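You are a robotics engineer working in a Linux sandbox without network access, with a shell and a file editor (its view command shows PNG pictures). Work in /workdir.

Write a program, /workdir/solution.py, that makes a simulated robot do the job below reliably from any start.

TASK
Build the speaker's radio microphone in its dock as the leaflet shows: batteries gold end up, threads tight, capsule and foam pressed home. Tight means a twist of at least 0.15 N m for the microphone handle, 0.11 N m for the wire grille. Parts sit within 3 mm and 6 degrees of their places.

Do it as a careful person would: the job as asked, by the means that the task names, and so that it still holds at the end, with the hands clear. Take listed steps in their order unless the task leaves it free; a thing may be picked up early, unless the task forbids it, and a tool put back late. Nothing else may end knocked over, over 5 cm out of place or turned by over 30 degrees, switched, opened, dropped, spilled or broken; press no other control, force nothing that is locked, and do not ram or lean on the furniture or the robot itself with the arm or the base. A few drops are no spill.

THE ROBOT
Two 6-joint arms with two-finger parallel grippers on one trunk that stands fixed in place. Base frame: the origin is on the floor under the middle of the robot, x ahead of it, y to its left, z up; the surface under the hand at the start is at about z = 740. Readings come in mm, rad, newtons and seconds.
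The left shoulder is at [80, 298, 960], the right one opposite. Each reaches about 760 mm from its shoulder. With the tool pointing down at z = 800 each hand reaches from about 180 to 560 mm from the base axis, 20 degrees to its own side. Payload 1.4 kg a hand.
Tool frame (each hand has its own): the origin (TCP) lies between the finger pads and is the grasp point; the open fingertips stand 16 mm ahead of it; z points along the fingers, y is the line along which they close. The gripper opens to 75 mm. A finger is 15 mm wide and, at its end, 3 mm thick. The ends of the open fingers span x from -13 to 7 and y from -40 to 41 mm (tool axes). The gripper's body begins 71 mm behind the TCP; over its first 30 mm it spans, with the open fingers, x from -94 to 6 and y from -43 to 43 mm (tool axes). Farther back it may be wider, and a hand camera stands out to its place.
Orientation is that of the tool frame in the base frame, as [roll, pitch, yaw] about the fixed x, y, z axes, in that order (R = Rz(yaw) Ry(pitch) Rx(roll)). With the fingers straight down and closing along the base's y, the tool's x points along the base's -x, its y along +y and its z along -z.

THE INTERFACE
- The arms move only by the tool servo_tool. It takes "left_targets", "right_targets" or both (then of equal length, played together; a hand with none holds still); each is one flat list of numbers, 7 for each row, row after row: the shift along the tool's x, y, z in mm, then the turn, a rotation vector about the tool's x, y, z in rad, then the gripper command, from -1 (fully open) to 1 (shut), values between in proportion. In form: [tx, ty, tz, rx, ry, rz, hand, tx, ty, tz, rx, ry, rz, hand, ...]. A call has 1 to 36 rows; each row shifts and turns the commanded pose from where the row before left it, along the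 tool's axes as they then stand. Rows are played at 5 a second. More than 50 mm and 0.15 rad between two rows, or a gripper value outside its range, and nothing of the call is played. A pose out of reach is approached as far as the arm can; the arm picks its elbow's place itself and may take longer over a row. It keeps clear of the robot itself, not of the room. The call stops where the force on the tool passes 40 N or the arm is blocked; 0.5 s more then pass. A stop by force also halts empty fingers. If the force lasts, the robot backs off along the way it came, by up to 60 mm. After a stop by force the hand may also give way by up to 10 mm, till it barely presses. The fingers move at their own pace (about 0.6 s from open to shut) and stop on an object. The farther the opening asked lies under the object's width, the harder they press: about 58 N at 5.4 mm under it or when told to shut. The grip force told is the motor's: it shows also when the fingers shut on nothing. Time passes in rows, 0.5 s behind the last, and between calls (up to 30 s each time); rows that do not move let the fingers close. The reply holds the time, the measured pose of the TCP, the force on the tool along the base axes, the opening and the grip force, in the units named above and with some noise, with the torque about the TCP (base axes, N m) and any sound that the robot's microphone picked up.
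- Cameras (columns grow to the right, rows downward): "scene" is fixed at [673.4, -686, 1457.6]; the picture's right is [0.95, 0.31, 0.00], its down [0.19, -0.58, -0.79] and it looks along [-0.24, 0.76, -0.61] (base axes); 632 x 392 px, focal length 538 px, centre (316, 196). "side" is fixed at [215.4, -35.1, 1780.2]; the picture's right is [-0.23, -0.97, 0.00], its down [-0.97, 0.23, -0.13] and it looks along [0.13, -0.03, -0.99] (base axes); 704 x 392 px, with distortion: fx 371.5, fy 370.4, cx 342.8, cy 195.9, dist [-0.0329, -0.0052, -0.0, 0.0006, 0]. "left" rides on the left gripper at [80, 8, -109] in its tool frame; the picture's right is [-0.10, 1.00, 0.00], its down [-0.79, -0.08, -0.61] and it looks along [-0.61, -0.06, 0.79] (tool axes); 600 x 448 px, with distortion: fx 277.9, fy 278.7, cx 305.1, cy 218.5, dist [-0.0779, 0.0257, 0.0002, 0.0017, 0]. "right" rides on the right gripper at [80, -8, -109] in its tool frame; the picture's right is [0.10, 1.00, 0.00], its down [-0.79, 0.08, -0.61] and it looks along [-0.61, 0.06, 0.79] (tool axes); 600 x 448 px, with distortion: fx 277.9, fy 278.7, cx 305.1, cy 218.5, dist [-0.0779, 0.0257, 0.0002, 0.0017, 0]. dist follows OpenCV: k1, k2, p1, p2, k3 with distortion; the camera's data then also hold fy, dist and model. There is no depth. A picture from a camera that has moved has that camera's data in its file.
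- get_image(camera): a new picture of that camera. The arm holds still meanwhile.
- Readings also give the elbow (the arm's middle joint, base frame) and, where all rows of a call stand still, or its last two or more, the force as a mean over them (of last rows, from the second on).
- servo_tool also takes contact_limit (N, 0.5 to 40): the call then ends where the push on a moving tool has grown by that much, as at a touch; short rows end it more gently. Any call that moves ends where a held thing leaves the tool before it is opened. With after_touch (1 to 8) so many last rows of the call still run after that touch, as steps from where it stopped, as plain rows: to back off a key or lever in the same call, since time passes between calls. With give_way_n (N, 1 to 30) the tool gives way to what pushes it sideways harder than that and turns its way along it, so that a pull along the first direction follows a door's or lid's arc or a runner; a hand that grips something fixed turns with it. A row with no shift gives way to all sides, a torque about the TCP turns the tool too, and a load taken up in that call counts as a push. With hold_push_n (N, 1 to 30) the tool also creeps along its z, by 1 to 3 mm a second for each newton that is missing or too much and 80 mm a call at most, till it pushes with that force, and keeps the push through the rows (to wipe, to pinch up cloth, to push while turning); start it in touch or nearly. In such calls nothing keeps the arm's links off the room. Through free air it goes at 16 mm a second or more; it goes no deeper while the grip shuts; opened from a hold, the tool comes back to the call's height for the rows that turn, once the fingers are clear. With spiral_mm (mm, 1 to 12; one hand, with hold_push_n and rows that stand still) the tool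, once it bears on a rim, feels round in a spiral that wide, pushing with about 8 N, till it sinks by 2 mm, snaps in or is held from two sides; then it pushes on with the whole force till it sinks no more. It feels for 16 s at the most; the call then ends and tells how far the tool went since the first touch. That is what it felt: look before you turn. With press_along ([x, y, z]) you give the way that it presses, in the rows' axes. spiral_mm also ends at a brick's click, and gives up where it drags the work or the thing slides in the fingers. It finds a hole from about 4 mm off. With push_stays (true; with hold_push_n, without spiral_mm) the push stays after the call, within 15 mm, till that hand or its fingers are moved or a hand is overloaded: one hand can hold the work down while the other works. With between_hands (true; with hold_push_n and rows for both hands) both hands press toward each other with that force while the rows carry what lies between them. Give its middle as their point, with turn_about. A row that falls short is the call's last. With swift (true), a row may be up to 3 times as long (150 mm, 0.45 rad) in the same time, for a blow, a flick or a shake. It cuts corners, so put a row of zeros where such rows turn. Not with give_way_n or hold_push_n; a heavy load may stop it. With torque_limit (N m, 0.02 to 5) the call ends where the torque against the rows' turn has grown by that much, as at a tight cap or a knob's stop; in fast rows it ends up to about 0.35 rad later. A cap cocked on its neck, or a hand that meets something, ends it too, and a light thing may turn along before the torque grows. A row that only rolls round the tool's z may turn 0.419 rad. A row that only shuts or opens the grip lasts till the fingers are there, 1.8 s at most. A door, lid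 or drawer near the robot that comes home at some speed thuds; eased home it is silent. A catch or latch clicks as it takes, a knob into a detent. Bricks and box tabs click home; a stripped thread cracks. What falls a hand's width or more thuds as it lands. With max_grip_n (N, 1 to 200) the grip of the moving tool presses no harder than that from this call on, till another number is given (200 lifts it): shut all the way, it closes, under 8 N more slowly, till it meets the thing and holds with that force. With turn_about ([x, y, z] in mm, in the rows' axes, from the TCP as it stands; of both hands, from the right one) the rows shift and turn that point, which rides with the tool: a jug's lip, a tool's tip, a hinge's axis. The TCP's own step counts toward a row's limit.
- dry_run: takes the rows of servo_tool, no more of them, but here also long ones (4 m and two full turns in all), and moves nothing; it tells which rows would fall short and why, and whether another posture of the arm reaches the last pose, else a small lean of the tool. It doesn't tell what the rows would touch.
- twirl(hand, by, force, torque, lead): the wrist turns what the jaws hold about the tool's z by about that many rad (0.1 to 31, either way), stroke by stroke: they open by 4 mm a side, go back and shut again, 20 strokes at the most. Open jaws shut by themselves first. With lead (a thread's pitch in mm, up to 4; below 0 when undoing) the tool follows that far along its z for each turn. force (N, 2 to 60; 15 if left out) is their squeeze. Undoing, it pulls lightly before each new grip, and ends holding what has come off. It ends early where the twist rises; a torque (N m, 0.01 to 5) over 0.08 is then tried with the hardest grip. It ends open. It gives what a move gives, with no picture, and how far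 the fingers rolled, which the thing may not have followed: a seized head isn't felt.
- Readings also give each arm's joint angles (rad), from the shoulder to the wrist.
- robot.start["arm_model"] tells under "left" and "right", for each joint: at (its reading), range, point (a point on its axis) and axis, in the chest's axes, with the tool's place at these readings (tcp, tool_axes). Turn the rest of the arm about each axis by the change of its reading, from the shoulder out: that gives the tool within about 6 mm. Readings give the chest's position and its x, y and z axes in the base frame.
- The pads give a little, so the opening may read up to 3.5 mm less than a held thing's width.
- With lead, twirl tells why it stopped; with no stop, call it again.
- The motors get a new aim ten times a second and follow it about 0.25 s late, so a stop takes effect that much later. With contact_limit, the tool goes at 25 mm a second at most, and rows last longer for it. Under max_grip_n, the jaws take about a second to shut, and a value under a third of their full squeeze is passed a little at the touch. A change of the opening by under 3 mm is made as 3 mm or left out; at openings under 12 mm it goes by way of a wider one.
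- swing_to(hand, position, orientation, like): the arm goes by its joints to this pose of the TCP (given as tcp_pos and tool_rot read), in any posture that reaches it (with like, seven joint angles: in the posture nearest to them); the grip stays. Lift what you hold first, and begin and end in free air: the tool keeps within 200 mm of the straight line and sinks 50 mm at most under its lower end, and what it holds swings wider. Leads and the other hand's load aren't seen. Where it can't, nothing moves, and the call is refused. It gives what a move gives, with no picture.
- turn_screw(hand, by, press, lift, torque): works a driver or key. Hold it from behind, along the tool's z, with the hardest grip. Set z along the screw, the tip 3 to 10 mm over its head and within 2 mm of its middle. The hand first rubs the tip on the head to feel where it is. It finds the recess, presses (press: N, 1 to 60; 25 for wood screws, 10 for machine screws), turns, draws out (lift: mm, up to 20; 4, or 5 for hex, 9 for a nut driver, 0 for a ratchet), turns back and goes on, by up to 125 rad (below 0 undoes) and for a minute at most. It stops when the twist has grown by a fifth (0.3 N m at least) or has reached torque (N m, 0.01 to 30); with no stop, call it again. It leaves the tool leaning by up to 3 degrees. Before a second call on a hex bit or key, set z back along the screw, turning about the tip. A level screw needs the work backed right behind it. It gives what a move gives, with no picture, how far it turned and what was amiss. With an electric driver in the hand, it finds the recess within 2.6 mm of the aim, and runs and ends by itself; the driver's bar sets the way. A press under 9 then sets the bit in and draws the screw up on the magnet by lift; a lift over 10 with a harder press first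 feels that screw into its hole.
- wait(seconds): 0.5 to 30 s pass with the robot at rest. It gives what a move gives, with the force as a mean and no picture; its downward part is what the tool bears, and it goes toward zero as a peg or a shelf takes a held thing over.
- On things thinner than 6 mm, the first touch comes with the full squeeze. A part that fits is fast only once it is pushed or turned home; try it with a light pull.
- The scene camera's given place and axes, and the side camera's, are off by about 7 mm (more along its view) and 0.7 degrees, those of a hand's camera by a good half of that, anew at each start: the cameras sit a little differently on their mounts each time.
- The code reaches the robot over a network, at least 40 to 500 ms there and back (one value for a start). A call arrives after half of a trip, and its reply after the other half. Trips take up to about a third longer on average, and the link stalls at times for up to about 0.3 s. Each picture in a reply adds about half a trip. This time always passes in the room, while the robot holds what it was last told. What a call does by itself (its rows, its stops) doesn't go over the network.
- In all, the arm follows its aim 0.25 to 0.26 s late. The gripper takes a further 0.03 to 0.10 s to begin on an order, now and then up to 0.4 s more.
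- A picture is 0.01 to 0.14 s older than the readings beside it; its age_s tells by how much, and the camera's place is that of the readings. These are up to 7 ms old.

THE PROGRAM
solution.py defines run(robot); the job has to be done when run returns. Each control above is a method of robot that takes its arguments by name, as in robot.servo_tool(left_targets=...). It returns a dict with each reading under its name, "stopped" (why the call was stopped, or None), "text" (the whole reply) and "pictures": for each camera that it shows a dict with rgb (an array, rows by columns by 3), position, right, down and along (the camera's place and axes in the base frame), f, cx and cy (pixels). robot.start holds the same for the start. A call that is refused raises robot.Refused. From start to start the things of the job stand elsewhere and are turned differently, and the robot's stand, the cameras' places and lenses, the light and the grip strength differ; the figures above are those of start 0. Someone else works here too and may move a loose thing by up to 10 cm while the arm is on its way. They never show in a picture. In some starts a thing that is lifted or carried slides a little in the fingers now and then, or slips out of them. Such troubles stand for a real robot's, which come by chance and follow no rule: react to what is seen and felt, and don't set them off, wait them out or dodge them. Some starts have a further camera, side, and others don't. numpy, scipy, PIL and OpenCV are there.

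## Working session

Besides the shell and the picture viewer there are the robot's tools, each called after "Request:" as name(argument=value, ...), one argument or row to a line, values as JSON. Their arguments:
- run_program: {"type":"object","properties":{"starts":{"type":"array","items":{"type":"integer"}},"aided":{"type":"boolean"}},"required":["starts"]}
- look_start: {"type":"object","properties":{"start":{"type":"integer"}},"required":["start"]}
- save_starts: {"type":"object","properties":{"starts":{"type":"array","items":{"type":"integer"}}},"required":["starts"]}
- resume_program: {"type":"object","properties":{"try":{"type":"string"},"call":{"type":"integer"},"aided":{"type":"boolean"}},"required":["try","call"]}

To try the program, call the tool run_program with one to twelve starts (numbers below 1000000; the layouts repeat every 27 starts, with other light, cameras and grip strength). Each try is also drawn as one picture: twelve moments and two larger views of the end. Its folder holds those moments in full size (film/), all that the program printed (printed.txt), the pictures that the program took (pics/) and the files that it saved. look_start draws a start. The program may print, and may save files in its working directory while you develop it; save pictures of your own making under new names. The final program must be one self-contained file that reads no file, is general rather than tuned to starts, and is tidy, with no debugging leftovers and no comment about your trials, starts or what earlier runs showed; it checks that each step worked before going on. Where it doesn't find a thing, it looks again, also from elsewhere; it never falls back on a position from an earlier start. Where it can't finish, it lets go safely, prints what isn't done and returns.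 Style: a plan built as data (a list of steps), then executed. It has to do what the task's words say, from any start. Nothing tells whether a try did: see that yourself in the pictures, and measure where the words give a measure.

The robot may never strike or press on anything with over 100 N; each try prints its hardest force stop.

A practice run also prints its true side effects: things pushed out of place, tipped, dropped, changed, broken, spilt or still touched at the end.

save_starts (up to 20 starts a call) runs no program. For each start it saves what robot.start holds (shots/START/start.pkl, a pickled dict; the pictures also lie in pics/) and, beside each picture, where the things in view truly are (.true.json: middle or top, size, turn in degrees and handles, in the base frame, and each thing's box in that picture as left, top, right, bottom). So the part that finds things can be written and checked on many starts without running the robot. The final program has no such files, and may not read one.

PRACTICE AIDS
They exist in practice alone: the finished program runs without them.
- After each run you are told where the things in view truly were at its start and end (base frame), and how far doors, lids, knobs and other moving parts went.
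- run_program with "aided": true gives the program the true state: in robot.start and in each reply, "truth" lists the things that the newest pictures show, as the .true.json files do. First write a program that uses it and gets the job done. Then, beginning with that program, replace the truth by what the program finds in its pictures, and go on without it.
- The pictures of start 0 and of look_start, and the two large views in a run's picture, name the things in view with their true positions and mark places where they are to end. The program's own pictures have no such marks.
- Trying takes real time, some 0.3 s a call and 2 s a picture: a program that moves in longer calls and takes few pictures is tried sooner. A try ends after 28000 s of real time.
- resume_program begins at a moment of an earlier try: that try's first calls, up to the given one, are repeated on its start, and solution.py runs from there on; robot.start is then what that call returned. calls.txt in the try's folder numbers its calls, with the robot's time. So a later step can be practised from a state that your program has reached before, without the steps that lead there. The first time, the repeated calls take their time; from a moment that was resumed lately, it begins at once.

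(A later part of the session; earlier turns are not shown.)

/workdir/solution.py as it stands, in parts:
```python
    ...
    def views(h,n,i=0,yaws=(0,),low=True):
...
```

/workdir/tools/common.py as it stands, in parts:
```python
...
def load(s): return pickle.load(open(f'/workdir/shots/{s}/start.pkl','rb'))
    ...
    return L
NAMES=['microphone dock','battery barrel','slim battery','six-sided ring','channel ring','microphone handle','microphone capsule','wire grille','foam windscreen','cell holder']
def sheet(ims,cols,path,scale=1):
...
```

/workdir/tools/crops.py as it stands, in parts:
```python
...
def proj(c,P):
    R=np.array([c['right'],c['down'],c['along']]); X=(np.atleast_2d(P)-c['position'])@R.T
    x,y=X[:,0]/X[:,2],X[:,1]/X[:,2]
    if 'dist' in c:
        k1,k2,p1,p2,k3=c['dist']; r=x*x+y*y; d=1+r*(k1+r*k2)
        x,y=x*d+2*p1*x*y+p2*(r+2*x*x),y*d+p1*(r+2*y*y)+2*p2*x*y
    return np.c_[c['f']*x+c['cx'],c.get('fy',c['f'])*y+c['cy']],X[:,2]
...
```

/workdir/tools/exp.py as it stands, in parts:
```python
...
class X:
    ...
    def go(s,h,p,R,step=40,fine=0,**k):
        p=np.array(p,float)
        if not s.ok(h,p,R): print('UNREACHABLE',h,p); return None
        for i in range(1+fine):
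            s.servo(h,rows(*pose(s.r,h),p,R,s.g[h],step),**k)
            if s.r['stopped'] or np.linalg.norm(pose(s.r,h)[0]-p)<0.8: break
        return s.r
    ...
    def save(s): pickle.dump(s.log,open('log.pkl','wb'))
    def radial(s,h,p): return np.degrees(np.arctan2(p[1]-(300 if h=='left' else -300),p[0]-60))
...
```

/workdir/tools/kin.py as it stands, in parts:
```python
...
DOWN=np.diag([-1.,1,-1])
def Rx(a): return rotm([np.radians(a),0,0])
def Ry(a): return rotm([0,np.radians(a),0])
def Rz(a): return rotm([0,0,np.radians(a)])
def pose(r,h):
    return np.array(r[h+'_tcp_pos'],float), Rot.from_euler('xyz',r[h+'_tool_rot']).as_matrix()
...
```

View /workdir/view/a.png

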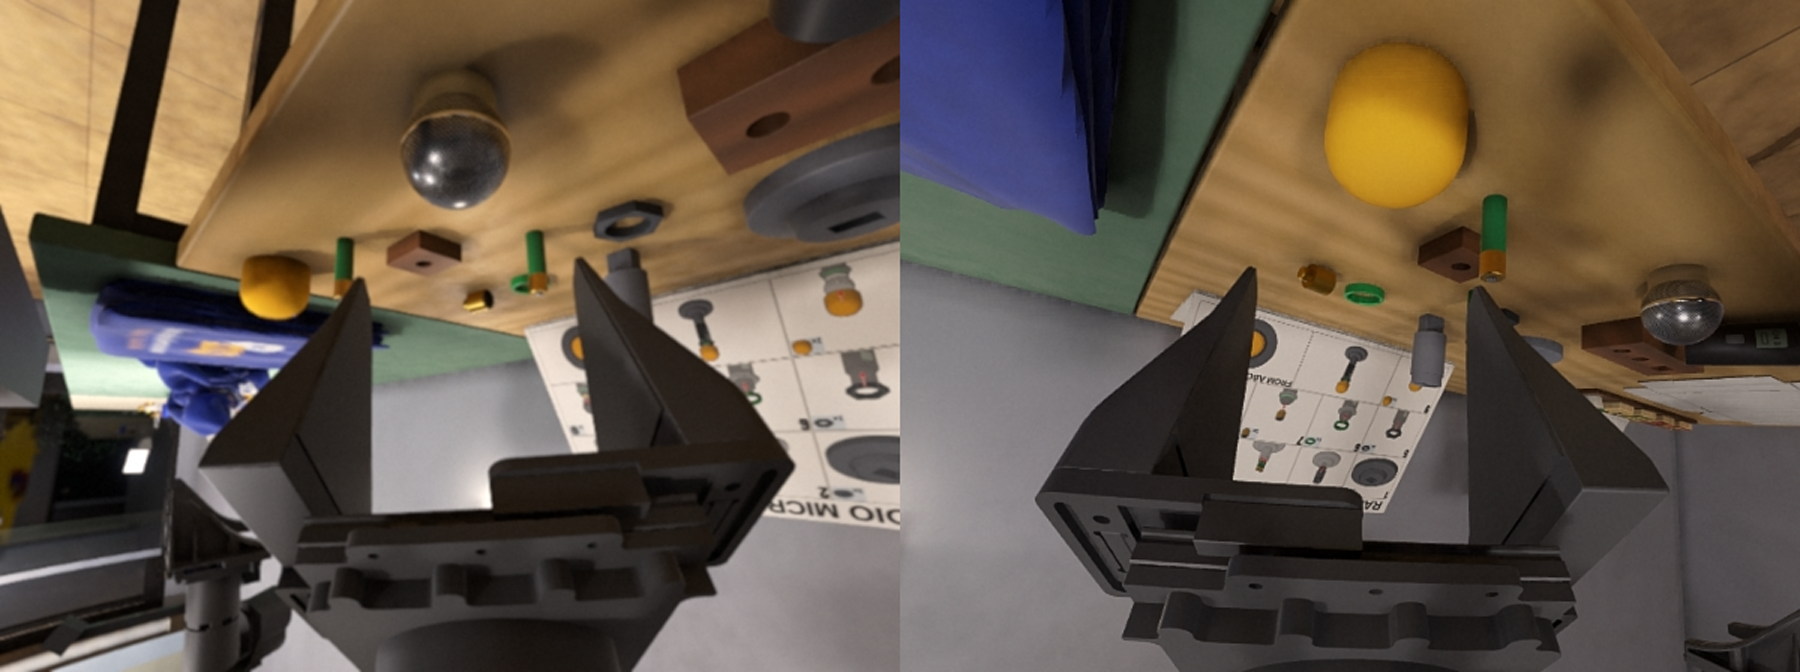

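```bash
cd /workdir; cat > tools/geo.py <<'E'
import numpy as np, cv2
from scipy.spatial.transform import Rotation

def rot(v):
    return cv2.Rodrigues(np.asarray(v, float))[0]
def rotvec(R):
    return Rotation.from_matrix(R).as_rotvec()
def frame(p=(0, 0, 0), R=None):
    T = np.eye(4); T[:3, 3] = p
    if R is not None: T[:3, :3] = R
    return T
def inv(T):
    return frame(-T[:3, :3].T @ T[:3, 3], T[:3, :3].T)
def apply(T, P):
    return np.asarray(P, float) @ T[:3, :3].T + T[:3, 3]
def unit(v):
    return v / (np.linalg.norm(v, axis=-1, keepdims=True) + 1e-12)
def nudge(T, d):
    return frame(T[:3, 3] + d[:3], rot(d[3:]) @ T[:3, :3])

class Convex:
    """A convex solid spanned by a stack of polygons, with its edges and their two faces."""
    def __init__(self, rings, hollow=False):
        V = np.array(rings, float)
        W = np.roll(V, -1, 1)
        side = unit(np.cross(W[1:] - V[:-1], V[1:] - W[:-1]))
        caps = [s * unit(np.cross(r - r.mean(0), np.roll(r, -1, 0) - r.mean(0)).sum(0)) for s, r in ((-1, V[0]), (1, V[-1]))]
        n = V.shape[1]
        self.normals = np.vstack([side.reshape(-1, 3), caps])
        self.offsets = (self.normals * np.vstack([V[:-1].reshape(-1, 3), V[0, 0], V[-1, 0]])).sum(1)
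        self.points = V.reshape(-1, 3)
        wall = -side if hollow else side
        faces = np.concatenate([np.tile(caps[0], (1, n, 1)), wall, np.tile(caps[1], (1, n, 1))])
        parts = [(V, W, faces[:-1], faces[1:]), (V[:-1], V[1:], wall, np.roll(wall, 1, 1))]
        self.edges = np.concatenate([np.stack(p, 2).reshape(-1, 4, 3) for p in parts])

    def span(self, eye, rays, margin):
        a = self.offsets + margin - self.normals @ eye
        b = rays @ self.normals.T
        t = a / np.where(np.abs(b) < 1e-9, 1e-9, b)
        return (np.maximum(np.where(b < 0, t, 0).max(1), 0), np.minimum(np.where(b >= 0, t, 1).min(1), 1))

def lathe(profile, n=40, at=(0, 0), phase=0., hollow=False):
    a = phase + np.arange(n) * 2 * np.pi / n
    k = 1 + (np.pi / n) ** 2 / 3 * (n > 8)
    return Convex([np.c_[at[0] + k * r * np.cos(a), at[1] + k * r * np.sin(a), np.full(n, z)] for r, z in profile], hollow)
def block(w, d, z0, z1, at=(0, 0), hollow=False):
    c = np.array([[-w, -d], [w, -d], [w, d], [-w, d]]) / 2 + at
    return Convex([np.c_[c, np.full(4, z)] for z in (z0, z1)], hollow)
def dome(r, z0, h, a0=0, n=7):
    return [(max(r * np.cos(a), .3), z0 + h * np.sin(a)) for a in np.radians(np.linspace(a0, 90, n))]

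class Shape:
    def __init__(self, solids, holes=(), lines=()):
        self.solids, self.holes = solids, holes
        self.edges = np.concatenate([c.edges for c in (*solids, *holes)] + list(lines))
        self.sharp = (self.edges[:, 2] * self.edges[:, 3]).sum(1) < .8
        self.points = np.vstack([c.points for c in solids])
        self.height = self.points[:, 2].max()
        self.radius = np.hypot(*self.points[:, :2].T).max()

    def hides(self, eye, P, margin=-.05):
        rays = P - eye
        depth = np.zeros(len(P))
        gaps = [h.span(eye, rays, -margin) for h in self.holes]
        for solid in self.solids:
            a, b = solid.span(eye, rays, margin)
            depth += np.maximum(b - a, 0)
            for c, d in gaps:
                depth -= np.maximum(np.minimum(b, d) - np.maximum(a, c), 0)
        return depth * np.linalg.norm(rays, axis=1) > .3

    def outline(self, eye, step):
        """Visible edge points about `step` mm apart: edge index, place along it, whether a contour."""
        A, B, n1, n2 = self.edges.transpose(1, 0, 2)
        f1, f2 = ((eye - A) * n1).sum(1) > 0, ((eye - A) * n2).sum(1) > 0
        idx = np.flatnonzero((f1 != f2) | (self.sharp & f1))
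        view = unit((A + B)[idx] / 2 - eye)
        run = np.r_[0, np.cumsum(np.linalg.norm(np.cross((B - A)[idx], view), axis=1))]
        s = np.arange(step / 2, run[-1], step)
        k = np.searchsorted(run, s) - 1
        t = (s - run[k]) / (run[k + 1] - run[k])
        idx = idx[k]
        keep = ~self.hides(eye, A[idx] + t[:, None] * (B - A)[idx])
        return idx[keep], t[keep], (f1 != f2)[idx[keep]]

    def at(self, idx, t):
        A, B = self.edges[idx, 0], self.edges[idx, 1]
        return A + t[:, None] * (B - A), unit(B - A)

OPPONENT = np.array([[.4, .4, .4], [.85, -.85, 0], [.5, .5, -1]], np.float32)
class Picture:
    def __init__(self, d):
        self.rgb = d['rgb']
        self.f = np.array([d['f'], d.get('fy', d['f'])]); self.c = np.array([d['cx'], d['cy']])
        self.dist = np.array(d.get('dist', np.zeros(5)), float)
        self.given = frame(d['position'], Rotation.from_matrix(np.array([d['right'], d['down'], d['along']]).T).as_matrix())
        self.opp = cv2.GaussianBlur(self.rgb.astype(np.float32) @ OPPONENT.T, (0, 0), .7)
        self.size = np.array(self.rgb.shape[1::-1])
    def pixel(self, X):
        z = np.maximum(X[..., 2], 1.)
        x, y = X[..., 0] / z, X[..., 1] / z
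        k1, k2, p1, p2, k3 = self.dist
        r = np.minimum(x * x + y * y, 3.)
        d = 1 + r * (k1 + r * (k2 + r * k3))
        return np.stack([x * d + 2 * p1 * x * y + p2 * (r + 2 * x * x), y * d + p1 * (r + 2 * y * y) + 2 * p2 * x * y], -1) * self.f + self.c - OFF
    def inside(self, uv, rim=3):
        return ((uv > rim) & (uv < self.size - 1 - rim)).all(-1)
    def sample(self, image, uv):
        uv = uv.astype(np.float32)
        return cv2.remap(image, uv[..., 0], uv[..., 1], cv2.INTER_LINEAR, borderMode=cv2.BORDER_REPLICATE)
    def across(self, X, D):
        uv = self.pixel(X)
        t = unit(self.pixel(X + .1 * D) - uv)
        return uv, np.c_[-t[:, 1], t[:, 0]]
    def find_edges(self, uv, n, reach):
        """Along each normal, the offset in px of the most telling colour step and its strength."""
        s = np.arange(-reach - 1.5, reach + 1.51, .5)
        line = uv[:, None] + s[:, None] * n[:, None]
        t = np.c_[n[:, 1], -n[:, 0]][:, None]
        prof = sum(self.sample(self.opp, line + k * t) for k in (-1, 0, 1)) / 3
        g = np.linalg.norm(prof[:, 2:] - prof[:, :-2], axis=2)
        s = s[1:-1]
        peak = (g[:, 1:-1] >= g[:, :-2]) & (g[:, 1:-1] > g[:, 2:])
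        merit = np.sqrt(g[:, 1:-1]) * peak * np.exp(-.5 * (s[1:-1] / (.6 * reach)) ** 2)
        k = merit.argmax(1) + 1
        i = np.arange(len(k))
        a, b, c = g[i, k - 1], g[i, k], g[i, k + 1]
        return s[k] + .25 * np.clip((a - c) / np.minimum(a - 2 * b + c, -1e-6), -1, 1), b * (merit.max(1) > 0)
    def edge_maps(self):
        if not hasattr(self, 'maps'):
            gx, gy = (cv2.Sobel(self.opp, -1, *o, scale=.125) for o in ((1, 0), (0, 1)))
            xx, xy, yy = (gx * gx).sum(2), (gx * gy).sum(2), (gy * gy).sum(2)
            total = xx + yy
            maps = []
            for a in np.arange(12) * np.pi / 12:
                e = np.cos(a) ** 2 * xx + np.sin(2 * a) * xy + np.sin(a) ** 2 * yy
                maps.append(np.maximum(e / (total + 1e-6), 0) ** 4 * np.sqrt(total / (total + 36)))
            self.maps = np.array(maps, np.float32)
        return self.maps
    def shift_scores(self, uv, n, reach):
        maps = self.edge_maps()
        o = np.round(np.arctan2(n[:, 1], n[:, 0]) * 12 / np.pi).astype(int) % 12
        s = np.arange(-reach, reach + 1)
        u = np.clip(np.round(uv[:, :1]).astype(int) + s, 0, self.size[0] - 1)
        v = np.clip(np.round(uv[:, 1:]).astype(int) + s, 0, self.size[1] - 1)
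        return maps[o[:, None, None], v[:, :, None], u[:, None, :]].mean(0)
OFF = 0.5

DIM = dict(
 dock=dict(R=56, z1=13, r2=53, z2=16, r3=33, r4=29, H=30, w=25, d=17),
 barrel=dict(w=24, d=16, z1=17, R=18, z2=65, r=16.5, H=77, b=7.3, s=8),
 battery=dict(R=7, z1=35, H=49),
 hexring=dict(R=25.4, r=16.5, H=9),
 ring=dict(R=20, r=16.5, H=9),
 handle=dict(R=20, z1=78, r=16, H=105, b=6),
 capsule=dict(r=5.8, z1=9, R=11.5, H=33),
 grille=dict(r=19.5, z1=14, R=24, zc=28, h=24),
 foam=dict(R=29.5, z1=20, h=26),
 cells=dict(w=150, d=60, H=26),
 stand=dict(w=44, d=44, H=16, b=6.5),
)
def band(r, z):
    e = lathe([(r, z), (r, z + 1)]).edges[:40].copy()
    e[:, 2] = e[:, 3]; e[:, 3] *= .5
    return e
def make(name, d=None):
    d = type('D', (), d or DIM[name])
    H = dict(hollow=True)
    if name == 'dock': return Shape([lathe([(d.R, 0), (d.R, d.z1), (d.r2, d.z2)], 56), lathe([(d.r3, d.z2), (d.r4, d.H)])], [block(d.w, d.d, 12, d.H, **H)])
    if name == 'barrel': return Shape([block(d.w, d.d, 0, d.z1), lathe([(d.R, d.z1), (d.R, d.z2)]), lathe([(d.r, d.z2), (d.r, d.H)])], [lathe([(d.b, 40), (d.b, d.H)], 24, (s * d.s, 0), **H) for s in (-1, 1)])
    if name == 'battery': return Shape([lathe([(d.R, 0), (d.R, d.H)])], lines=[band(d.R, d.z1)])
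    if name == 'hexring': return Shape([lathe([(d.R, 0), (d.R, d.H)], 6, phase=np.pi / 6)], [lathe([(d.r, 0), (d.r, d.H)], **H)])
    if name == 'ring': return Shape([lathe([(d.R, 0), (d.R, d.H)])], [lathe([(d.r, 0), (d.r, d.H)], **H)])
    if name == 'handle': return Shape([lathe([(d.R, 0), (d.R, d.z1)]), lathe([(d.r, d.z1), (d.r, d.H)])], [lathe([(d.b, 95), (d.b, d.H)], 24, **H)])
    if name == 'capsule': return Shape([lathe([(d.r, 0), (d.r, d.z1)]), lathe([(d.R, d.z1), (d.R, d.H)])])
    if name == 'grille': return Shape([lathe([(d.r, 0), (d.r, d.z1)]), lathe([(d.r, d.z1)] + dome(d.R, d.zc, d.h, n=9), 32)])
    if name == 'foam': return Shape([lathe([(d.R, 0)] + dome(d.R, d.z1, d.h, n=9), 32)])
    if name == 'cells': return Shape([block(d.w, d.d, 0, d.H)])
    if name == 'stand': return Shape([block(d.w, d.d, 0, d.H)], [lathe([(d.b, 5), (d.b, d.H)], 24, **H)])
LONG = {'microphone dock': 'dock', 'battery barrel': 'barrel', 'slim battery': 'battery', 'six-sided ring': 'hexring', 'channel ring': 'ring', 'microphone handle': 'handle', 'microphone capsule': 'capsule', 'wire grille': 'grille', 'foam windscreen': 'foam', 'cell holder': 'cells', 'capsule holder': 'stand'}
E
cat > tools/fit0.py <<'E'
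import sys,pickle; sys.path.insert(0,'/workdir/tools')
from geo import *; from common import *; import geo
from kin import Rx,Ry,Rz,pose
SH={n:make(n) for n in DIM}
def tpose(t,flip=0):
    n=LONG[t['name']]; h=t['size'][2]
    if t['tilt']<45: return n,frame([t['centre'][0],t['centre'][1],t['foot_top_z'][0]],Rz(t['yaw']))
    R=Rz(t['yaw']+180*flip)@Ry(90); c=np.array(t['centre'],float); c[2]=740+SH[n].radius
    return n,frame(c-R[:,2]*SH[n].height/2,R)
GM=np.zeros((448,600),np.uint8)
def gmask(h):
    m=np.zeros((448,600),np.uint8)
    P={'left':[(243,170),(255,195),(255,330),(375,330),(372,165),(395,160),(545,305),(520,448),(150,448),(120,305)],
       'right':[(237,165),(245,180),(240,320),(370,320),(368,180),(395,180),(520,325),(470,448),(130,448),(80,330)]}[h]
    cv2.fillPoly(m,[np.array(P)],1); m[295:,130:500]=1
    return cv2.dilate(m,np.ones((13,13),np.uint8))>0
def points(pic,C,objs,k,mask=None,step=2.5):
    n,T=objs[k]; S=SH[n]; M=inv(C)@T; eye=inv(M)[:3,3]
    mid=apply(M,[0,0,S.height/2])
    if mid[2]<40 or not pic.inside(pic.pixel(mid),-40): return None
    idx,t,con=S.outline(eye,step*mid[2]/pic.f[0])
    P,D=S.at(idx,t); X=apply(M,P); uv,nn=pic.across(X,D@M[:3,:3].T)
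    ok=pic.inside(uv)
    if mask is not None: ok&=~mask[np.clip(uv[:,1].astype(int),0,447),np.clip(uv[:,0].astype(int),0,599)]
    Pw=apply(T,P)
    for j,(m,U) in enumerate(objs):
        if j!=k and ok.any(): Ui=inv(U); ok&=~SH[m].hides(apply(Ui,C[:3,3]),apply(Ui,Pw),1.5)
    if ok.sum()<8: return None
    return dict(idx=idx[ok],t=t[ok],con=con[ok],uv=uv[ok],n=nn[ok],Pw=Pw[ok],X=X[ok])
def jac(pic,X,n):
    return np.stack([((pic.pixel(X+d)-pic.pixel(X-d))*n).sum(1)/.2 for d in np.eye(3)*.1],1)
def fitcam(pic,C,objs,mask,coarse=True):
    if coarse:
        best=None
        for roll in np.radians(np.arange(-6,6.1,1.5)):
            for rep in range(2):
                C1=C@frame(R=rot([0,0,roll])) if rep==0 else C1
                ps=[p for p in (points(pic,C1,objs,k,mask,6) for k in range(len(objs))) if p]
                if not ps: break
                rc=36 if rep==0 else 8
                uv=np.vstack([p['uv'] for p in ps]); sc=cv2.GaussianBlur(pic.shift_scores(uv,np.vstack([p['n'] for p in ps]),rc),(0,0),1.5)
                v,u=np.unravel_index(sc.argmax(),sc.shape)
                a=unit(np.r_[(uv.mean(0)-pic.c)/pic.f,1]); b=unit(np.r_[(uv.mean(0)+[u-rc,v-rc]-pic.c)/pic.f,1])
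                C1=C1@frame(R=rot(np.cross(b,a)))
            if ps and (best is None or sc.max()>best[0]): best=sc.max(),C1
        if best is None: return None
        C=best[1]
    for reach in ((8,8,6,6,4,4,3,3,2,2) if coarse else (3,2,2)):
        ps=[p for p in (points(pic,C,objs,k,mask) for k in range(len(objs))) if p]
        if not ps: return None
        uv,n,X,Pw=(np.vstack([p[k] for p in ps]) for k in ('uv','n','X','Pw'))
        r,g=pic.find_edges(uv,n,reach)
        A=jac(pic,X,n)@C[:3,:3].T; Jm=-np.c_[A,np.cross(Pw-C[:3,3],A)]
        d=np.zeros(6)
        for _ in range(5):
            w=g**2/(g**2+25)/(1+((r-Jm@d)/(.2*reach))**2)
            H=Jm.T@(Jm*w[:,None])+np.diag([.3,.3,.3,3000,3000,3000])
            d=np.linalg.solve(H,Jm.T@(w*r))
        C=nudge(C,d)
    return C,np.mean((np.abs(r)<.8)&(g>3)),len(r),H
def draw(pic,C,objs,mask,s=3):
    im=cv2.resize((255*(pic.rgb/255.)**.7).astype(np.uint8),None,fx=s,fy=s,interpolation=cv2.INTER_CUBIC)
    for k in range(len(objs)):
        p=points(pic,C,objs,k,mask)
        if p:
            for u in p['uv']: cv2.circle(im,tuple(np.round((u+.5)*s-.5).astype(int)),1,(255,0,255),-1)
    return im
if __name__=='__main__':
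    np.set_printoptions(precision=1,suppress=True,linewidth=170)
    L=pickle.load(open('runs/005_start0/log.pkl','rb'))
    T=[t for t in L[-1]['truth']+L[22]['truth'] if t['name'] in LONG]; T=list({(t['name'],tuple(t['centre'])):t for t in T}.values())
    objs=[tpose(t) for t in T]; print([o[0] for o in objs])
    out=[];ims=[]
    for i,e in enumerate(L):
        if e['tag'] in('leaflet',''): continue
        pic=Picture(e['pic']); m=gmask(e['cam']); r=fitcam(pic,pic.given,objs,m)
        if r is None: continue
        C=r[0]; out.append((i,C)); p,R=pose(e['r'],e['cam']); E=C@inv(pic.given)
        print(i,e['cam'],round(r[1],2),r[2],'tcp err',apply(E,p)-p,'rot',np.degrees(rotvec(E[:3,:3])),'in tool',np.degrees(R.T@rotvec(E[:3,:3])))
        if i in (3,7,15,21): ims.append(draw(pic,C,objs,m)[:750])
    pickle.dump((objs,out),open('view/cams.pkl','wb')); sheet(ims[:2],1,'view/a.png')
E
time python3 tools/fit0.py
```

```text
['dock', 'barrel', 'battery', 'battery', 'hexring', 'ring', 'handle', 'capsule', 'grille', 'foam', 'cells', 'stand']
0 left 0.6 725 tcp err [-2.5 -0.1  5.8] rot [-0.5  2.2  2.5] in tool [ 1.3  1.9 -2.5]
1 left 0.57 897 tcp err [-7.3  0.9 -2. ] rot [-1.3  2.7  1. ] in tool [ 1.   2.  -2.2]
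2 left 0.47 755 tcp err [-7.3  4.5  4. ] rot [1.3 1.9 3.5] in tool [ 1.9  1.3 -3.5]
3 left 0.58 1027 tcp err [-5.1  5.7  7.2] rot [-1.9  3.3  2.1] in tool [ 1.2 -2.  -3.7]
4 left 0.3 927 tcp err [-0.8  1.3  1.4] rot [-1.6 -2.   2.3] in tool [ 2.5  0.3 -2.3]
5 left 0.54 749 tcp err [3.3 4.4 2.2] rot [-0.1  1.9  2.5] in tool [-2.9  1.  -0.9]
6 left 0.57 1102 tcp err [-5.   1.5 -1.6] rot [-1.7  3.2  0.7] in tool [ 1.4  2.6 -2.1]
7 left 0.61 1055 tcp err [-9.3  5.2  1.3] rot [-2.4  2.8  1.2] in tool [ 2.  -0.3 -3.3]
8 left 0.67 692 tcp err [-2.1  4.9  3.8] rot [1.5 2.8 2.7] in tool [ 0.8  3.  -2.7]
9 left 0.67 958 tcp err [-6.1  7.9 -3.8] rot [0.5 3.3 0.8] in tool [ 0.9  2.7 -1.9]
10 left 0.64 863 tcp err [1.4 2.9 4.9] rot [1.1 2.9 2.5] in tool [-0.9  2.9 -2.6]
11 left 0.62 1087 tcp err [-0.2  7.5 -4.2] rot [0.7 2.5 1.4] in tool [-1.4  2.5 -0.7]
12 left 0.61 1196 tcp err [-5.7  5.7 -3.3] rot [-0.7  3.1  0.8] in tool [ 1.2  2.4 -2. ]
13 left 0.61 980 tcp err [ 1.3  7.3 -3.6] rot [-0.4  2.5  1.2] in tool [-1.2  2.5 -0.6]
14 left 0.58 608 tcp err [-4.8  6.5 -4.2] rot [-0.9  3.8  0.5] in tool [ 1.6  2.9 -2.1]
15 left 0.62 941 tcp err [ 1.   7.3 -4.2] rot [-0.3  2.4  1.3] in tool [-1.3  2.4 -0.7]
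20 right 0.47 425 tcp err [ 2.1 -3.9 -2.5] rot [-5.  -0.6  4.3] in tool [ 4.8  1.4 -4.4]
21 right 0.72 688 tcp err [  6.2  -6.1 -10.1] rot [-4.6  0.9  5.5] in tool [-0.6  2.6 -6.7]
22 right 0.47 616 tcp err [ 5.8 -6.6 -2.8] rot [-4.5  0.5  5.2] in tool [ 3.3  3.  -5.3]
23 right 0.69 921 tcp err [ 7.3 -9.2 -7.2] rot [-5.3  0.6  5.5] in tool [-0.6  3.5 -6.8]
24 right 0.68 791 tcp err [ 6.2 -7.1 -8.2] rot [-4.5  1.9  5.8] in tool [-1.   3.4 -6.7]
25 right 0.7 887 tcp err [ 7.9  0.7 -2.9] rot [-0.5 -0.9  4.6] in tool [-2.2  0.4 -4.2]
26 right 0.62 292 tcp err [-10.6  -6.5  -1.9] rot [-4.3  7.3 -5.7] in tool [ 9.3  4.3 -0.4]
27 right 0.69 836 tcp err [ 6.7 -7.9 -9.4] rot [-5.1  1.3  5.5] in tool [-0.7  3.4 -6.7]
real	0m13.945s
user	0m13.555s
sys	0m0.496s
```

View /workdir/view/a.png

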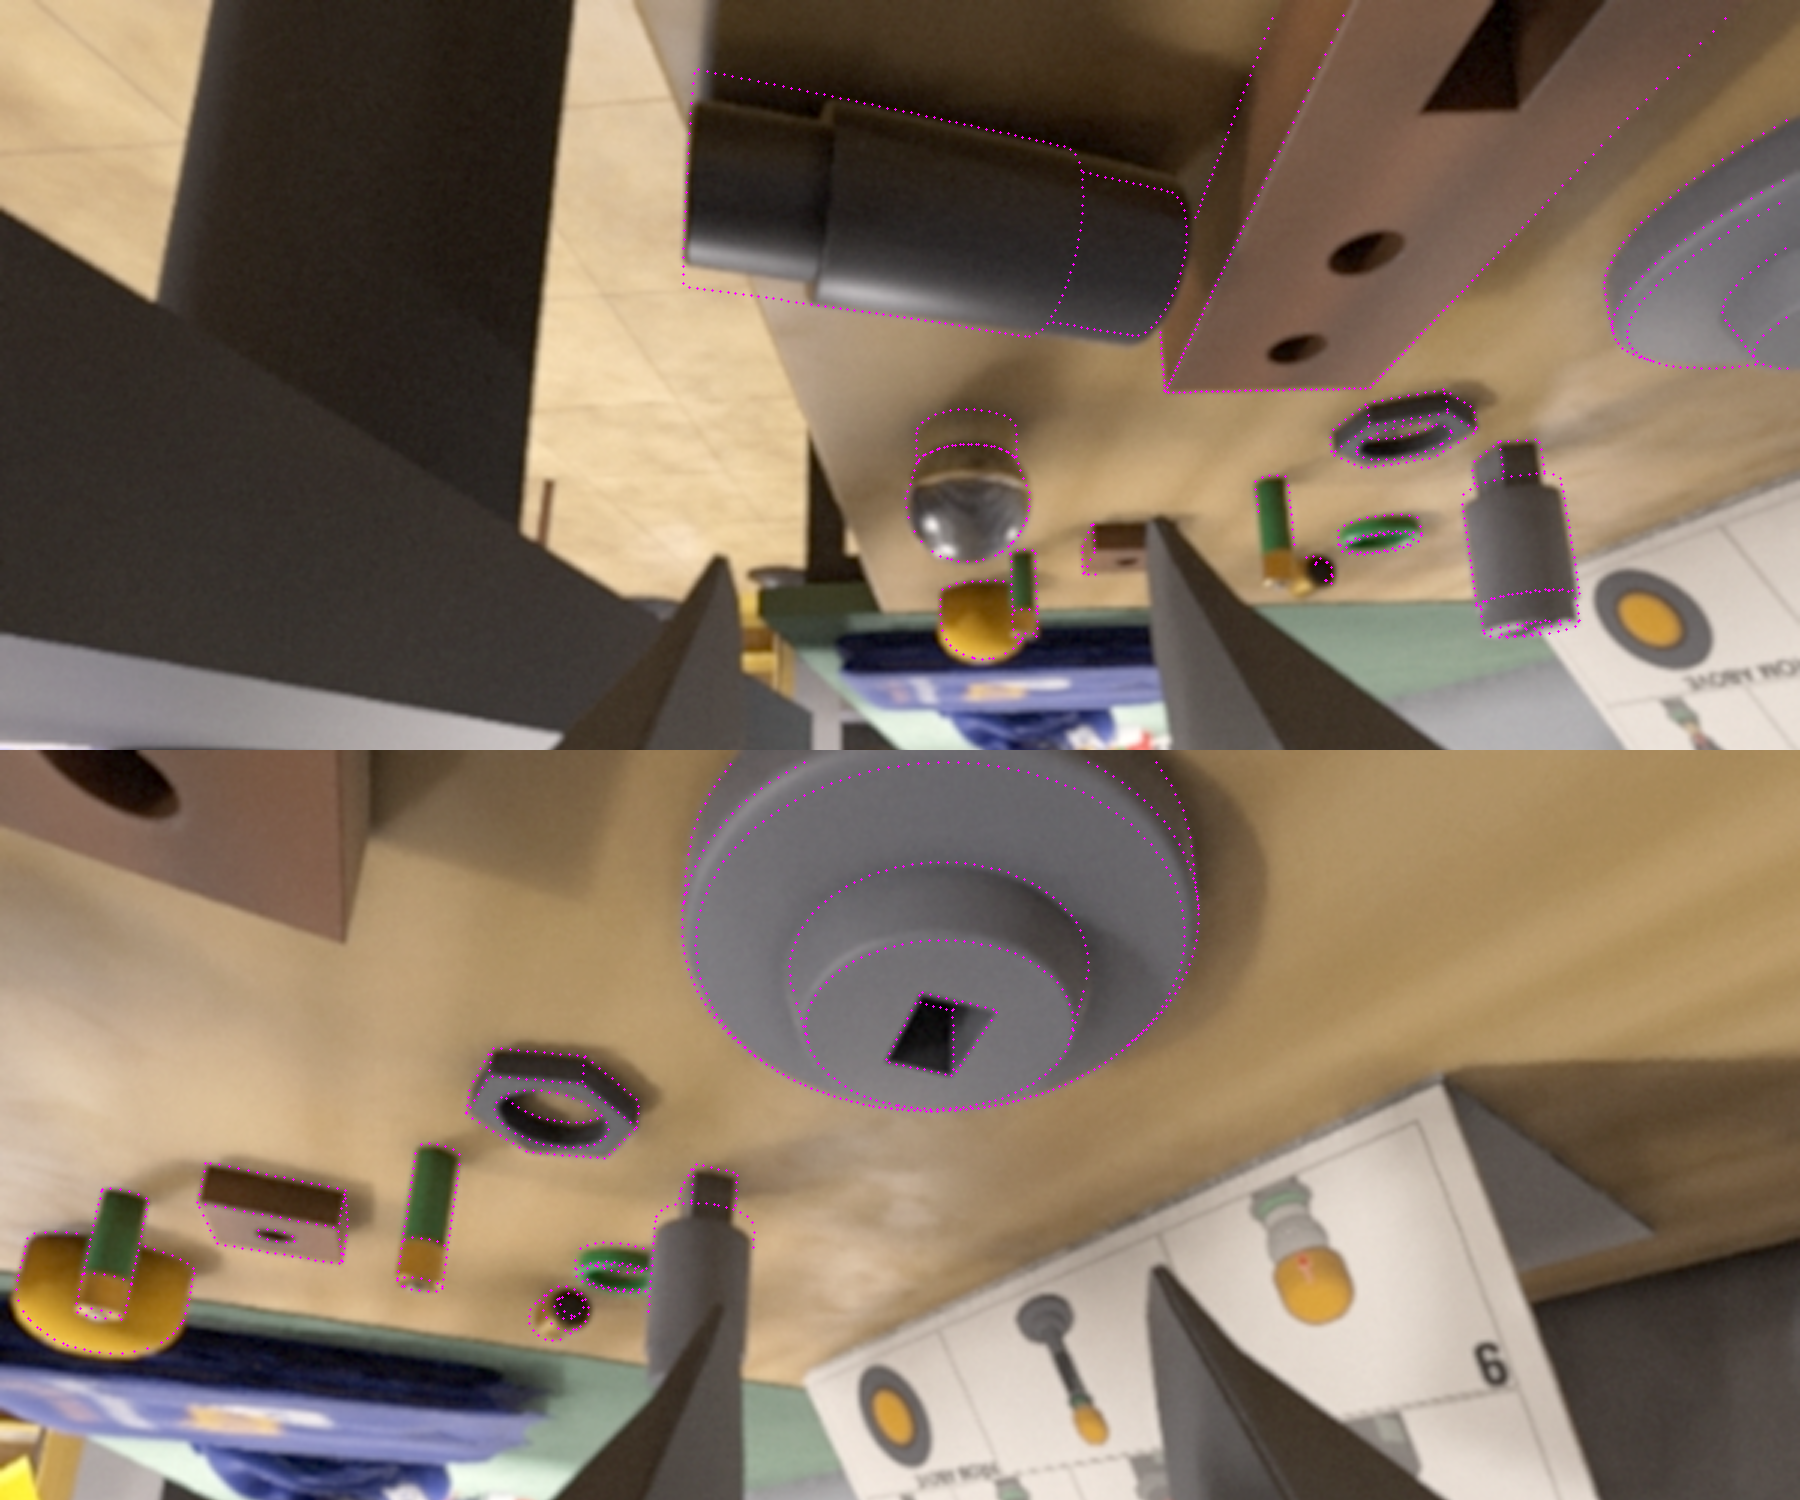

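```bash
cd /workdir; python3 - <<'E'
import re
s=open('tools/geo.py').read()
s=s.replace("dock=dict(R=56, z1=13, r2=53, z2=16, r3=33, r4=29, H=30, w=25, d=17)","dock=dict(R=56, z1=12, r2=52, z2=16, r3=33, z3=17, r4=29, H=30, w=25, d=17)")
s=s.replace("(d.r2, d.z2)], 56), lathe([(d.r3, d.z2), (d.r4, d.H)])","(d.r2, d.z2), (d.r3, d.z3)], 56), lathe([(d.r3, d.z3), (d.r4, d.H)])")
s=s.replace("barrel=dict(w=24, d=16, z1=17,","barrel=dict(w=24, d=16, z1=18, r1=15, z15=22,")
s=s.replace("lathe([(d.R, d.z1), (d.R, d.z2)])","lathe([(d.r1, d.z1), (d.R, d.z15), (d.R, d.z2)])")
s=s.replace("handle=dict(R=20,","handle=dict(R0=19.5, R=20,").replace("if name == 'handle': return Shape([lathe([(d.R, 0)","if name == 'handle': return Shape([lathe([(d.R0, 0)")
s=s.replace("foam=dict(R=29.5,","foam=dict(R0=29, R=29.5,").replace("lathe([(d.R, 0)] + dome","lathe([(d.R0, 0)] + dome")
open('tools/geo.py','w').write(s)
E
cat > tools/ba0.py <<'E'
import sys,pickle; sys.path.insert(0,'/workdir/tools')
from fit0 import *; import fit0
np.set_printoptions(precision=2,suppress=True,linewidth=170)
def ba(sets,iters,fixed=()):
    # sets: list of dict(objs=[(name,T)], prior=[T], views=[[pic,C,mask]])
    keys=[(n,k) for n in DIM for k in DIM[n]]; D0={k:DIM[k[0]][k[1]] for k in keys}
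    for reach in iters:
        for n in DIM: SH[n]=make(n)
        PS={}
        for n,k in keys:
            d=dict(DIM[n]); d[k]+=.02; PS[n,k]=make(n,d)
        off=len(keys)
        for S in sets: S['o']=off; off+=6*len(S['objs']); S['v']=off; off+=6*len(S['views'])
        H=np.zeros((off,off)); b=np.zeros(off); res=[]
        for i,k in enumerate(keys):
            w=1e4 if k in fixed else .5; H[i,i]+=w; b[i]+=w*(D0[k]-DIM[k[0]][k[1]])
        for S in sets:
            objs=S['objs']
            for k,(n,T) in enumerate(objs):
                P=S['prior'][k]; lying=abs(P[2,2])<.5
                sg=np.array([1,1,.5,.03,.03,.03] if lying else [.4,.4,.02,.0005,.0005,.01 if n not in('cells','stand') else .001])*(3 if lying else 1)
                sl=slice(S['o']+6*k,S['o']+6*k+6); w=30/sg**2
                H[sl,sl]+=np.diag(w); b[sl]+=w*np.r_[P[:3,3]-T[:3,3],rotvec(P[:3,:3]@T[:3,:3].T)]
            for v,(pic,C,mask) in enumerate(S['views']):
                vs=np.arange(6)+S['v']+6*v; H[vs,vs]+=[.1,.1,.1,1e3,1e3,1e3]
                for k,(n,T) in enumerate(objs):
                    p=points(pic,C,objs,k,mask,2)
                    if not p: continue
                    r,g=pic.find_edges(p['uv'],p['n'],reach); w=g**2/(g**2+25)/(1+(r/(.2*reach))**2)*8
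                    A=jac(pic,p['X'],p['n'])@C[:3,:3].T
                    kk=[i for i,x in enumerate(keys) if x[0]==n]
                    P0=SH[n].at(p['idx'],p['t'])[0]
                    Jd=np.stack([((PS[keys[i]].at(p['idx'],p['t'])[0]-P0)@T[:3,:3].T*A).sum(1)/.02 for i in kk],1)
                    Jm=np.c_[Jd,A,np.cross(p['Pw']-T[:3,3],A),-A,-np.cross(p['Pw']-C[:3,3],A)]
                    ix=np.r_[kk,np.arange(6)+S['o']+6*k,vs]
                    H[np.ix_(ix,ix)]+=Jm.T@(Jm*w[:,None]); b[ix]+=Jm.T@(w*r); res.append(r[g>5])
        d=np.linalg.solve(H,b)*1.3
        for i,(n,k) in enumerate(keys): DIM[n][k]+=d[i]
        for S in sets:
            S['objs']=[(n,nudge(T,d[S['o']+6*k:][:6])) for k,(n,T) in enumerate(S['objs'])]
            for v,V in enumerate(S['views']): V[1]=nudge(V[1],d[S['v']+6*v:][:6])
        print(reach,round(float(np.median(np.abs(np.concatenate(res)))),3),end=' | ',flush=True)
    print()
    for n in DIM: SH[n]=make(n); print(f' {n}=dict('+', '.join(f'{k}={v:.2f}' for k,v in DIM[n].items())+'),')
def zoom(pic,C,objs,k,mask,size=380,dots=True):
    p=points(pic,C,objs,k,mask,3); c=(p['uv'].max(0)+p['uv'].min(0))/2; hf=np.ptp(p['uv'],axis=0).max()/2+6; s=size/2/hf
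    M=np.array([[-s,0,size/2+s*c[0]],[0,-s,size/2+s*c[1]]])
    im=cv2.warpAffine((255*(pic.rgb/255.)**.65).astype(np.uint8),M,(size,size),flags=cv2.INTER_CUBIC)
    if dots:
        for u in p['uv']@M[:,:2].T+M[:,2]: cv2.circle(im,tuple(np.round(u).astype(int)),1,(255,0,255),-1)
    return im
if __name__=='__main__':
    L=pickle.load(open('runs/005_start0/log.pkl','rb'))
    T=[t for t in L[-1]['truth']+L[22]['truth'] if t['name'] in LONG]; T=list({(t['name'],tuple(t['centre'])):t for t in T}.values())
    objs=[tpose(t,1) for t in T]; views=[]; ids=[]
    for i,e in enumerate(L):
        if e['tag'] in('leaflet','') or i in (4,26): continue
        pic=Picture(e['pic']); m=gmask(e['cam']); r=fitcam(pic,pic.given,objs,m); views.append([pic,r[0],m]); ids.append(i)
    S=dict(objs=objs,prior=[o[1] for o in objs],views=views)
    ba([S],[5,4,4,3,3,3,2,2,2,2,2,1.5,1.5,1.5],fixed=[('cells','w'),('cells','d'),('cells','H')])
    for i,(pic,C,m) in zip(ids,views):
        e=L[i]; p,R=pose(e['r'],e['cam']); E=C@inv(pic.given)
        print(i,e['cam'],'tcp err',apply(E,p)-p,'rot',np.degrees(rotvec(E[:3,:3])))
    N=[o[0] for o in objs]
    sheet([zoom(*views[ids.index(i)][:2],S['objs'],N.index(n),views[ids.index(i)][2]) for i,n in ((3,'handle'),(1,'handle'),(7,'dock'),(9,'grille'),(14,'barrel'),(21,'foam'),(24,'capsule'),(27,'ring'))],4,'view/a.png')
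E
time python3 tools/ba0.py
```

```text
5 0.447 | 4 0.27 | 4 0.257 | 3 0.251 | 3 0.246 | 3 0.244 | 2 0.25 | 2 0.248 | 2 0.243 | 2 0.24 | 2 0.238 | 1.5 0.233 | 1.5 0.23 | 1.5 0.23 | 
 dock=dict(R=55.91, z1=12.31, r2=54.38, z2=14.12, r3=34.17, z3=18.24, r4=29.32, H=29.87, w=24.43, d=16.22),
 barrel=dict(w=23.14, d=14.99, z1=16.28, r1=13.04, z15=21.39, R=17.73, z2=65.63, r=16.52, H=76.58, b=6.99, s=7.96),
 battery=dict(R=6.78, z1=34.76, H=48.51),
 hexring=dict(R=25.28, r=15.98, H=8.34),
 ring=dict(R=19.86, r=16.11, H=7.73),
 handle=dict(R0=18.90, R=19.51, z1=78.13, r=15.37, H=104.47, b=6.04),
 capsule=dict(r=5.83, z1=8.20, R=10.99, H=29.86),
 grille=dict(r=18.27, z1=12.36, R=23.67, zc=28.93, h=24.02),
 foam=dict(R0=29.07, R=29.35, z1=22.95, h=24.77),
 cells=dict(w=150.00, d=59.99, H=25.97),
 stand=dict(w=43.59, d=43.69, H=15.31, b=6.29),
0 left tcp err [-2.03 -0.01  6.03] rot [-0.46  2.56  2.44]
1 left tcp err [-6.36  1.03 -1.71] rot [-1.25  2.94  0.88]
2 left tcp err [-5.89  9.11  4.17] rot [0.11 2.52 2.79]
3 left tcp err [-5.07  4.67  7.13] rot [-1.86  3.37  2.24]
5 left tcp err [3.49 4.31 1.85] rot [-0.04  1.9   2.56]
6 left tcp err [-5.12  1.02 -2.51] rot [-1.7   2.87  0.78]
7 left tcp err [-8.19  4.3   1.03] rot [-2.08  3.36  1.19]
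8 left tcp err [-2.23  5.45  4.12] rot [1.32 2.92 2.52]
9 left tcp err [-5.83  7.86 -3.7 ] rot [0.48 3.36 0.82]
10 left tcp err [0.97 3.67 4.29] rot [0.81 2.61 2.41]
11 left tcp err [ 0.02  7.73 -3.87] rot [0.74 2.65 1.28]
12 left tcp err [-5.56  5.33 -3.55] rot [-0.52  3.3   0.81]
13 left tcp err [ 1.57  6.78 -3.83] rot [-0.18  2.73  1.38]
14 left tcp err [-5.58  5.79 -4.38] rot [-0.45  3.45  0.88]
15 left tcp err [ 1.3   7.27 -4.72] rot [-0.21  2.6   1.29]
20 right tcp err [ 2.55 -2.99 -1.23] rot [-5.46 -0.17  4.73]
21 right tcp err [ 6.84 -5.99 -8.59] rot [-4.68  1.34  5.51]
22 right tcp err [ 4.38 -8.01 -4.72] rot [-3.38 -0.5   5.43]
23 right tcp err [ 8.47 -8.48 -9.18] rot [-5.12  0.39  5.55]
24 right tcp err [ 5.99 -6.68 -9.21] rot [-4.43  1.72  5.71]
25 right tcp err [ 8.27  0.62 -3.67] rot [-0.44 -0.83  4.68]
27 right tcp err [  6.81  -7.71 -10.2 ] rot [-4.98  1.23  5.46]
real	0m24.030s
user	0m23.995s
sys	0m0.632s
```

View /workdir/view/a.png

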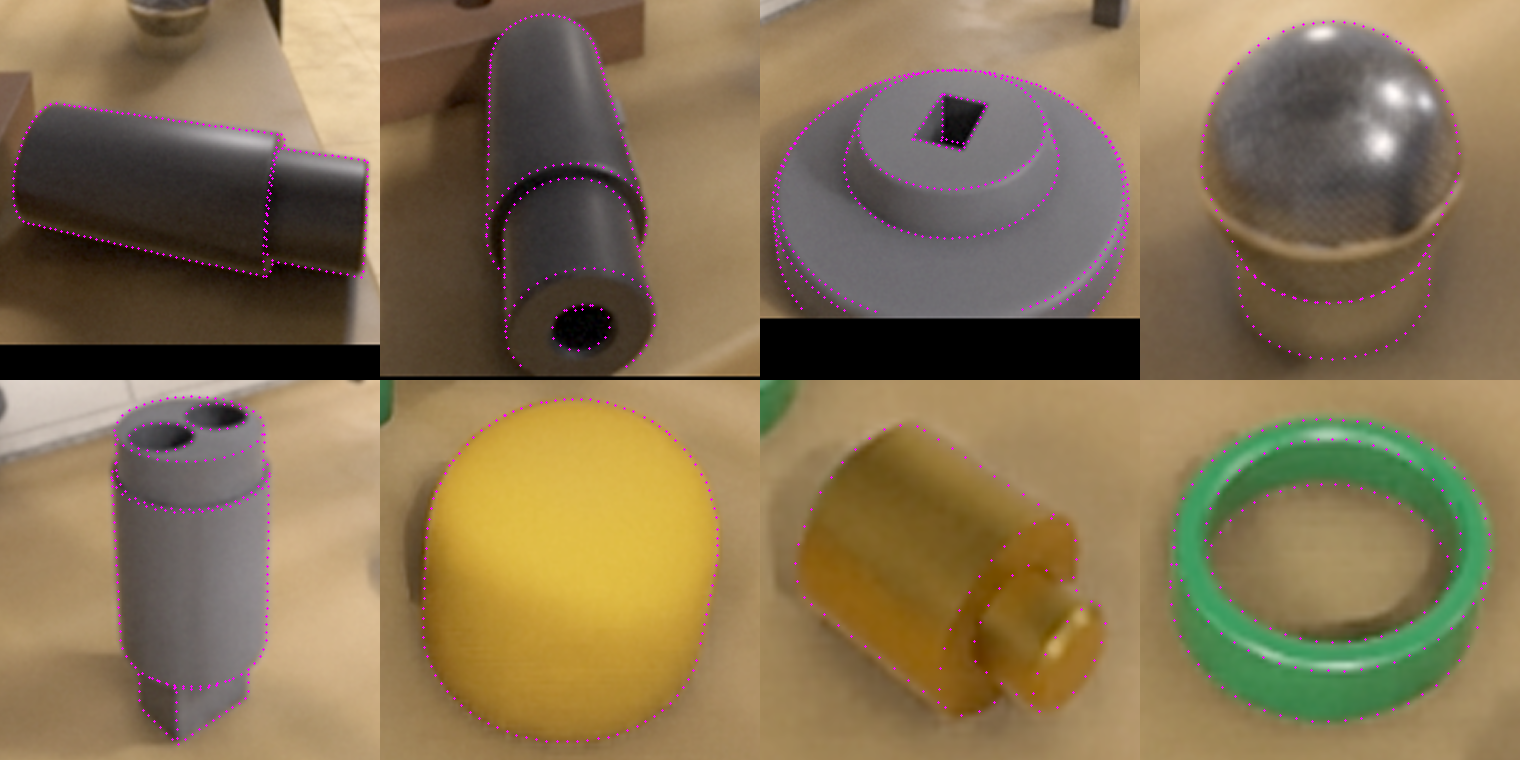

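```bash
cd /workdir; python3 - <<'E'
import re
s=open('tools/geo.py').read()
a=s.index(" dock=dict"); b=s.index("}\n" if False else ")\ndef band")
s=s[:a]+""" dock=dict(R=55.91, z1=12.31, r2=54.38, z2=14.12, r3=34.17, z3=18.24, r4=29.32, H=29.87, w=24.43, d=16.22),
 barrel=dict(w=23.14, d=14.99, z1=16.28, r1=13.04, z15=21.39, R=17.73, z2=65.63, r=16.52, H=76.58, b=6.99, s=7.96),
 battery=dict(R=6.78, z1=34.76, H=48.51),
 hexring=dict(R=25.28, r=15.98, H=8.34),
 ring=dict(R=19.86, r=16.11, H=7.73),
 handle=dict(R0=18.90, R=19.51, z1=78.13, r=15.37, H=104.47, b=6.04),
 capsule=dict(r=5.83, z1=8.20, R=10.99, H=31),
 grille=dict(r=18.27, z1=12.36, R=23.67, zc=28.93, h=24.02),
 foam=dict(R0=29.07, R=29.35, z1=22.95, h=24.77),
 cells=dict(w=150.00, d=59.99, H=25.97),
 stand=dict(w=43.59, d=43.69, H=15.31, b=6.29),
"""+s[b:]
open('tools/geo.py','w').write(s)
E
cat > solution.py <<'E'
import sys
sys.path.insert(0,'/workdir/tools')
from exp import *
def run(robot):
    x=X(robot); rng=np.random.default_rng(int(abs(robot.start['left_tcp_pos'][0])*10))
    x.go('left',[280,380,980],DOWN); x.go('right',[280,-380,980],DOWN)
    x.pic('scene'); x.pic('side')
    names=[n for n in x.T if any(k in n for k in ('dock','barrel','ring','handle','capsule','grille','foam','battery','holder'))]
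    for h,sg in (('left',1),('right',-1)):
        k=0
        for _ in range(3000):
            if k>=32: break
            n=names[rng.integers(len(names))]; c=x.c(n)
            R=Rz(x.radial(h,c)+rng.uniform(-80,80))@Ry(-rng.choice([0,0,-10,15,30,45]))@Rx(rng.choice([0,0,0,15,-15]))@DOWN
            p=c-R@np.array([rng.uniform(-25,15),0,rng.uniform(60,190)])
            cam=p+R@[80,0,-109]
            if p[2]<850 or cam[2]<880 or p[0]>540 or min(p[0],cam[0])<200 or p[1]*sg<-80 or not x.ok(h,p,R): continue
            x.g[h]=float(rng.choice([-1,-1,-.5,0,.5,.8]))
            if x.go(h,p,R) is None: continue
            x.pic(h,n); k+=1
            if k%4==0:
                for _ in range(2):
                    x.go(h,p+rng.normal(size=3)*4,R); x.pic(h,'small')
        x.g[h]=-1
        x.go(h,[280,sg*380,980],DOWN)
    x.save()
E
```

```text
(no output)
```

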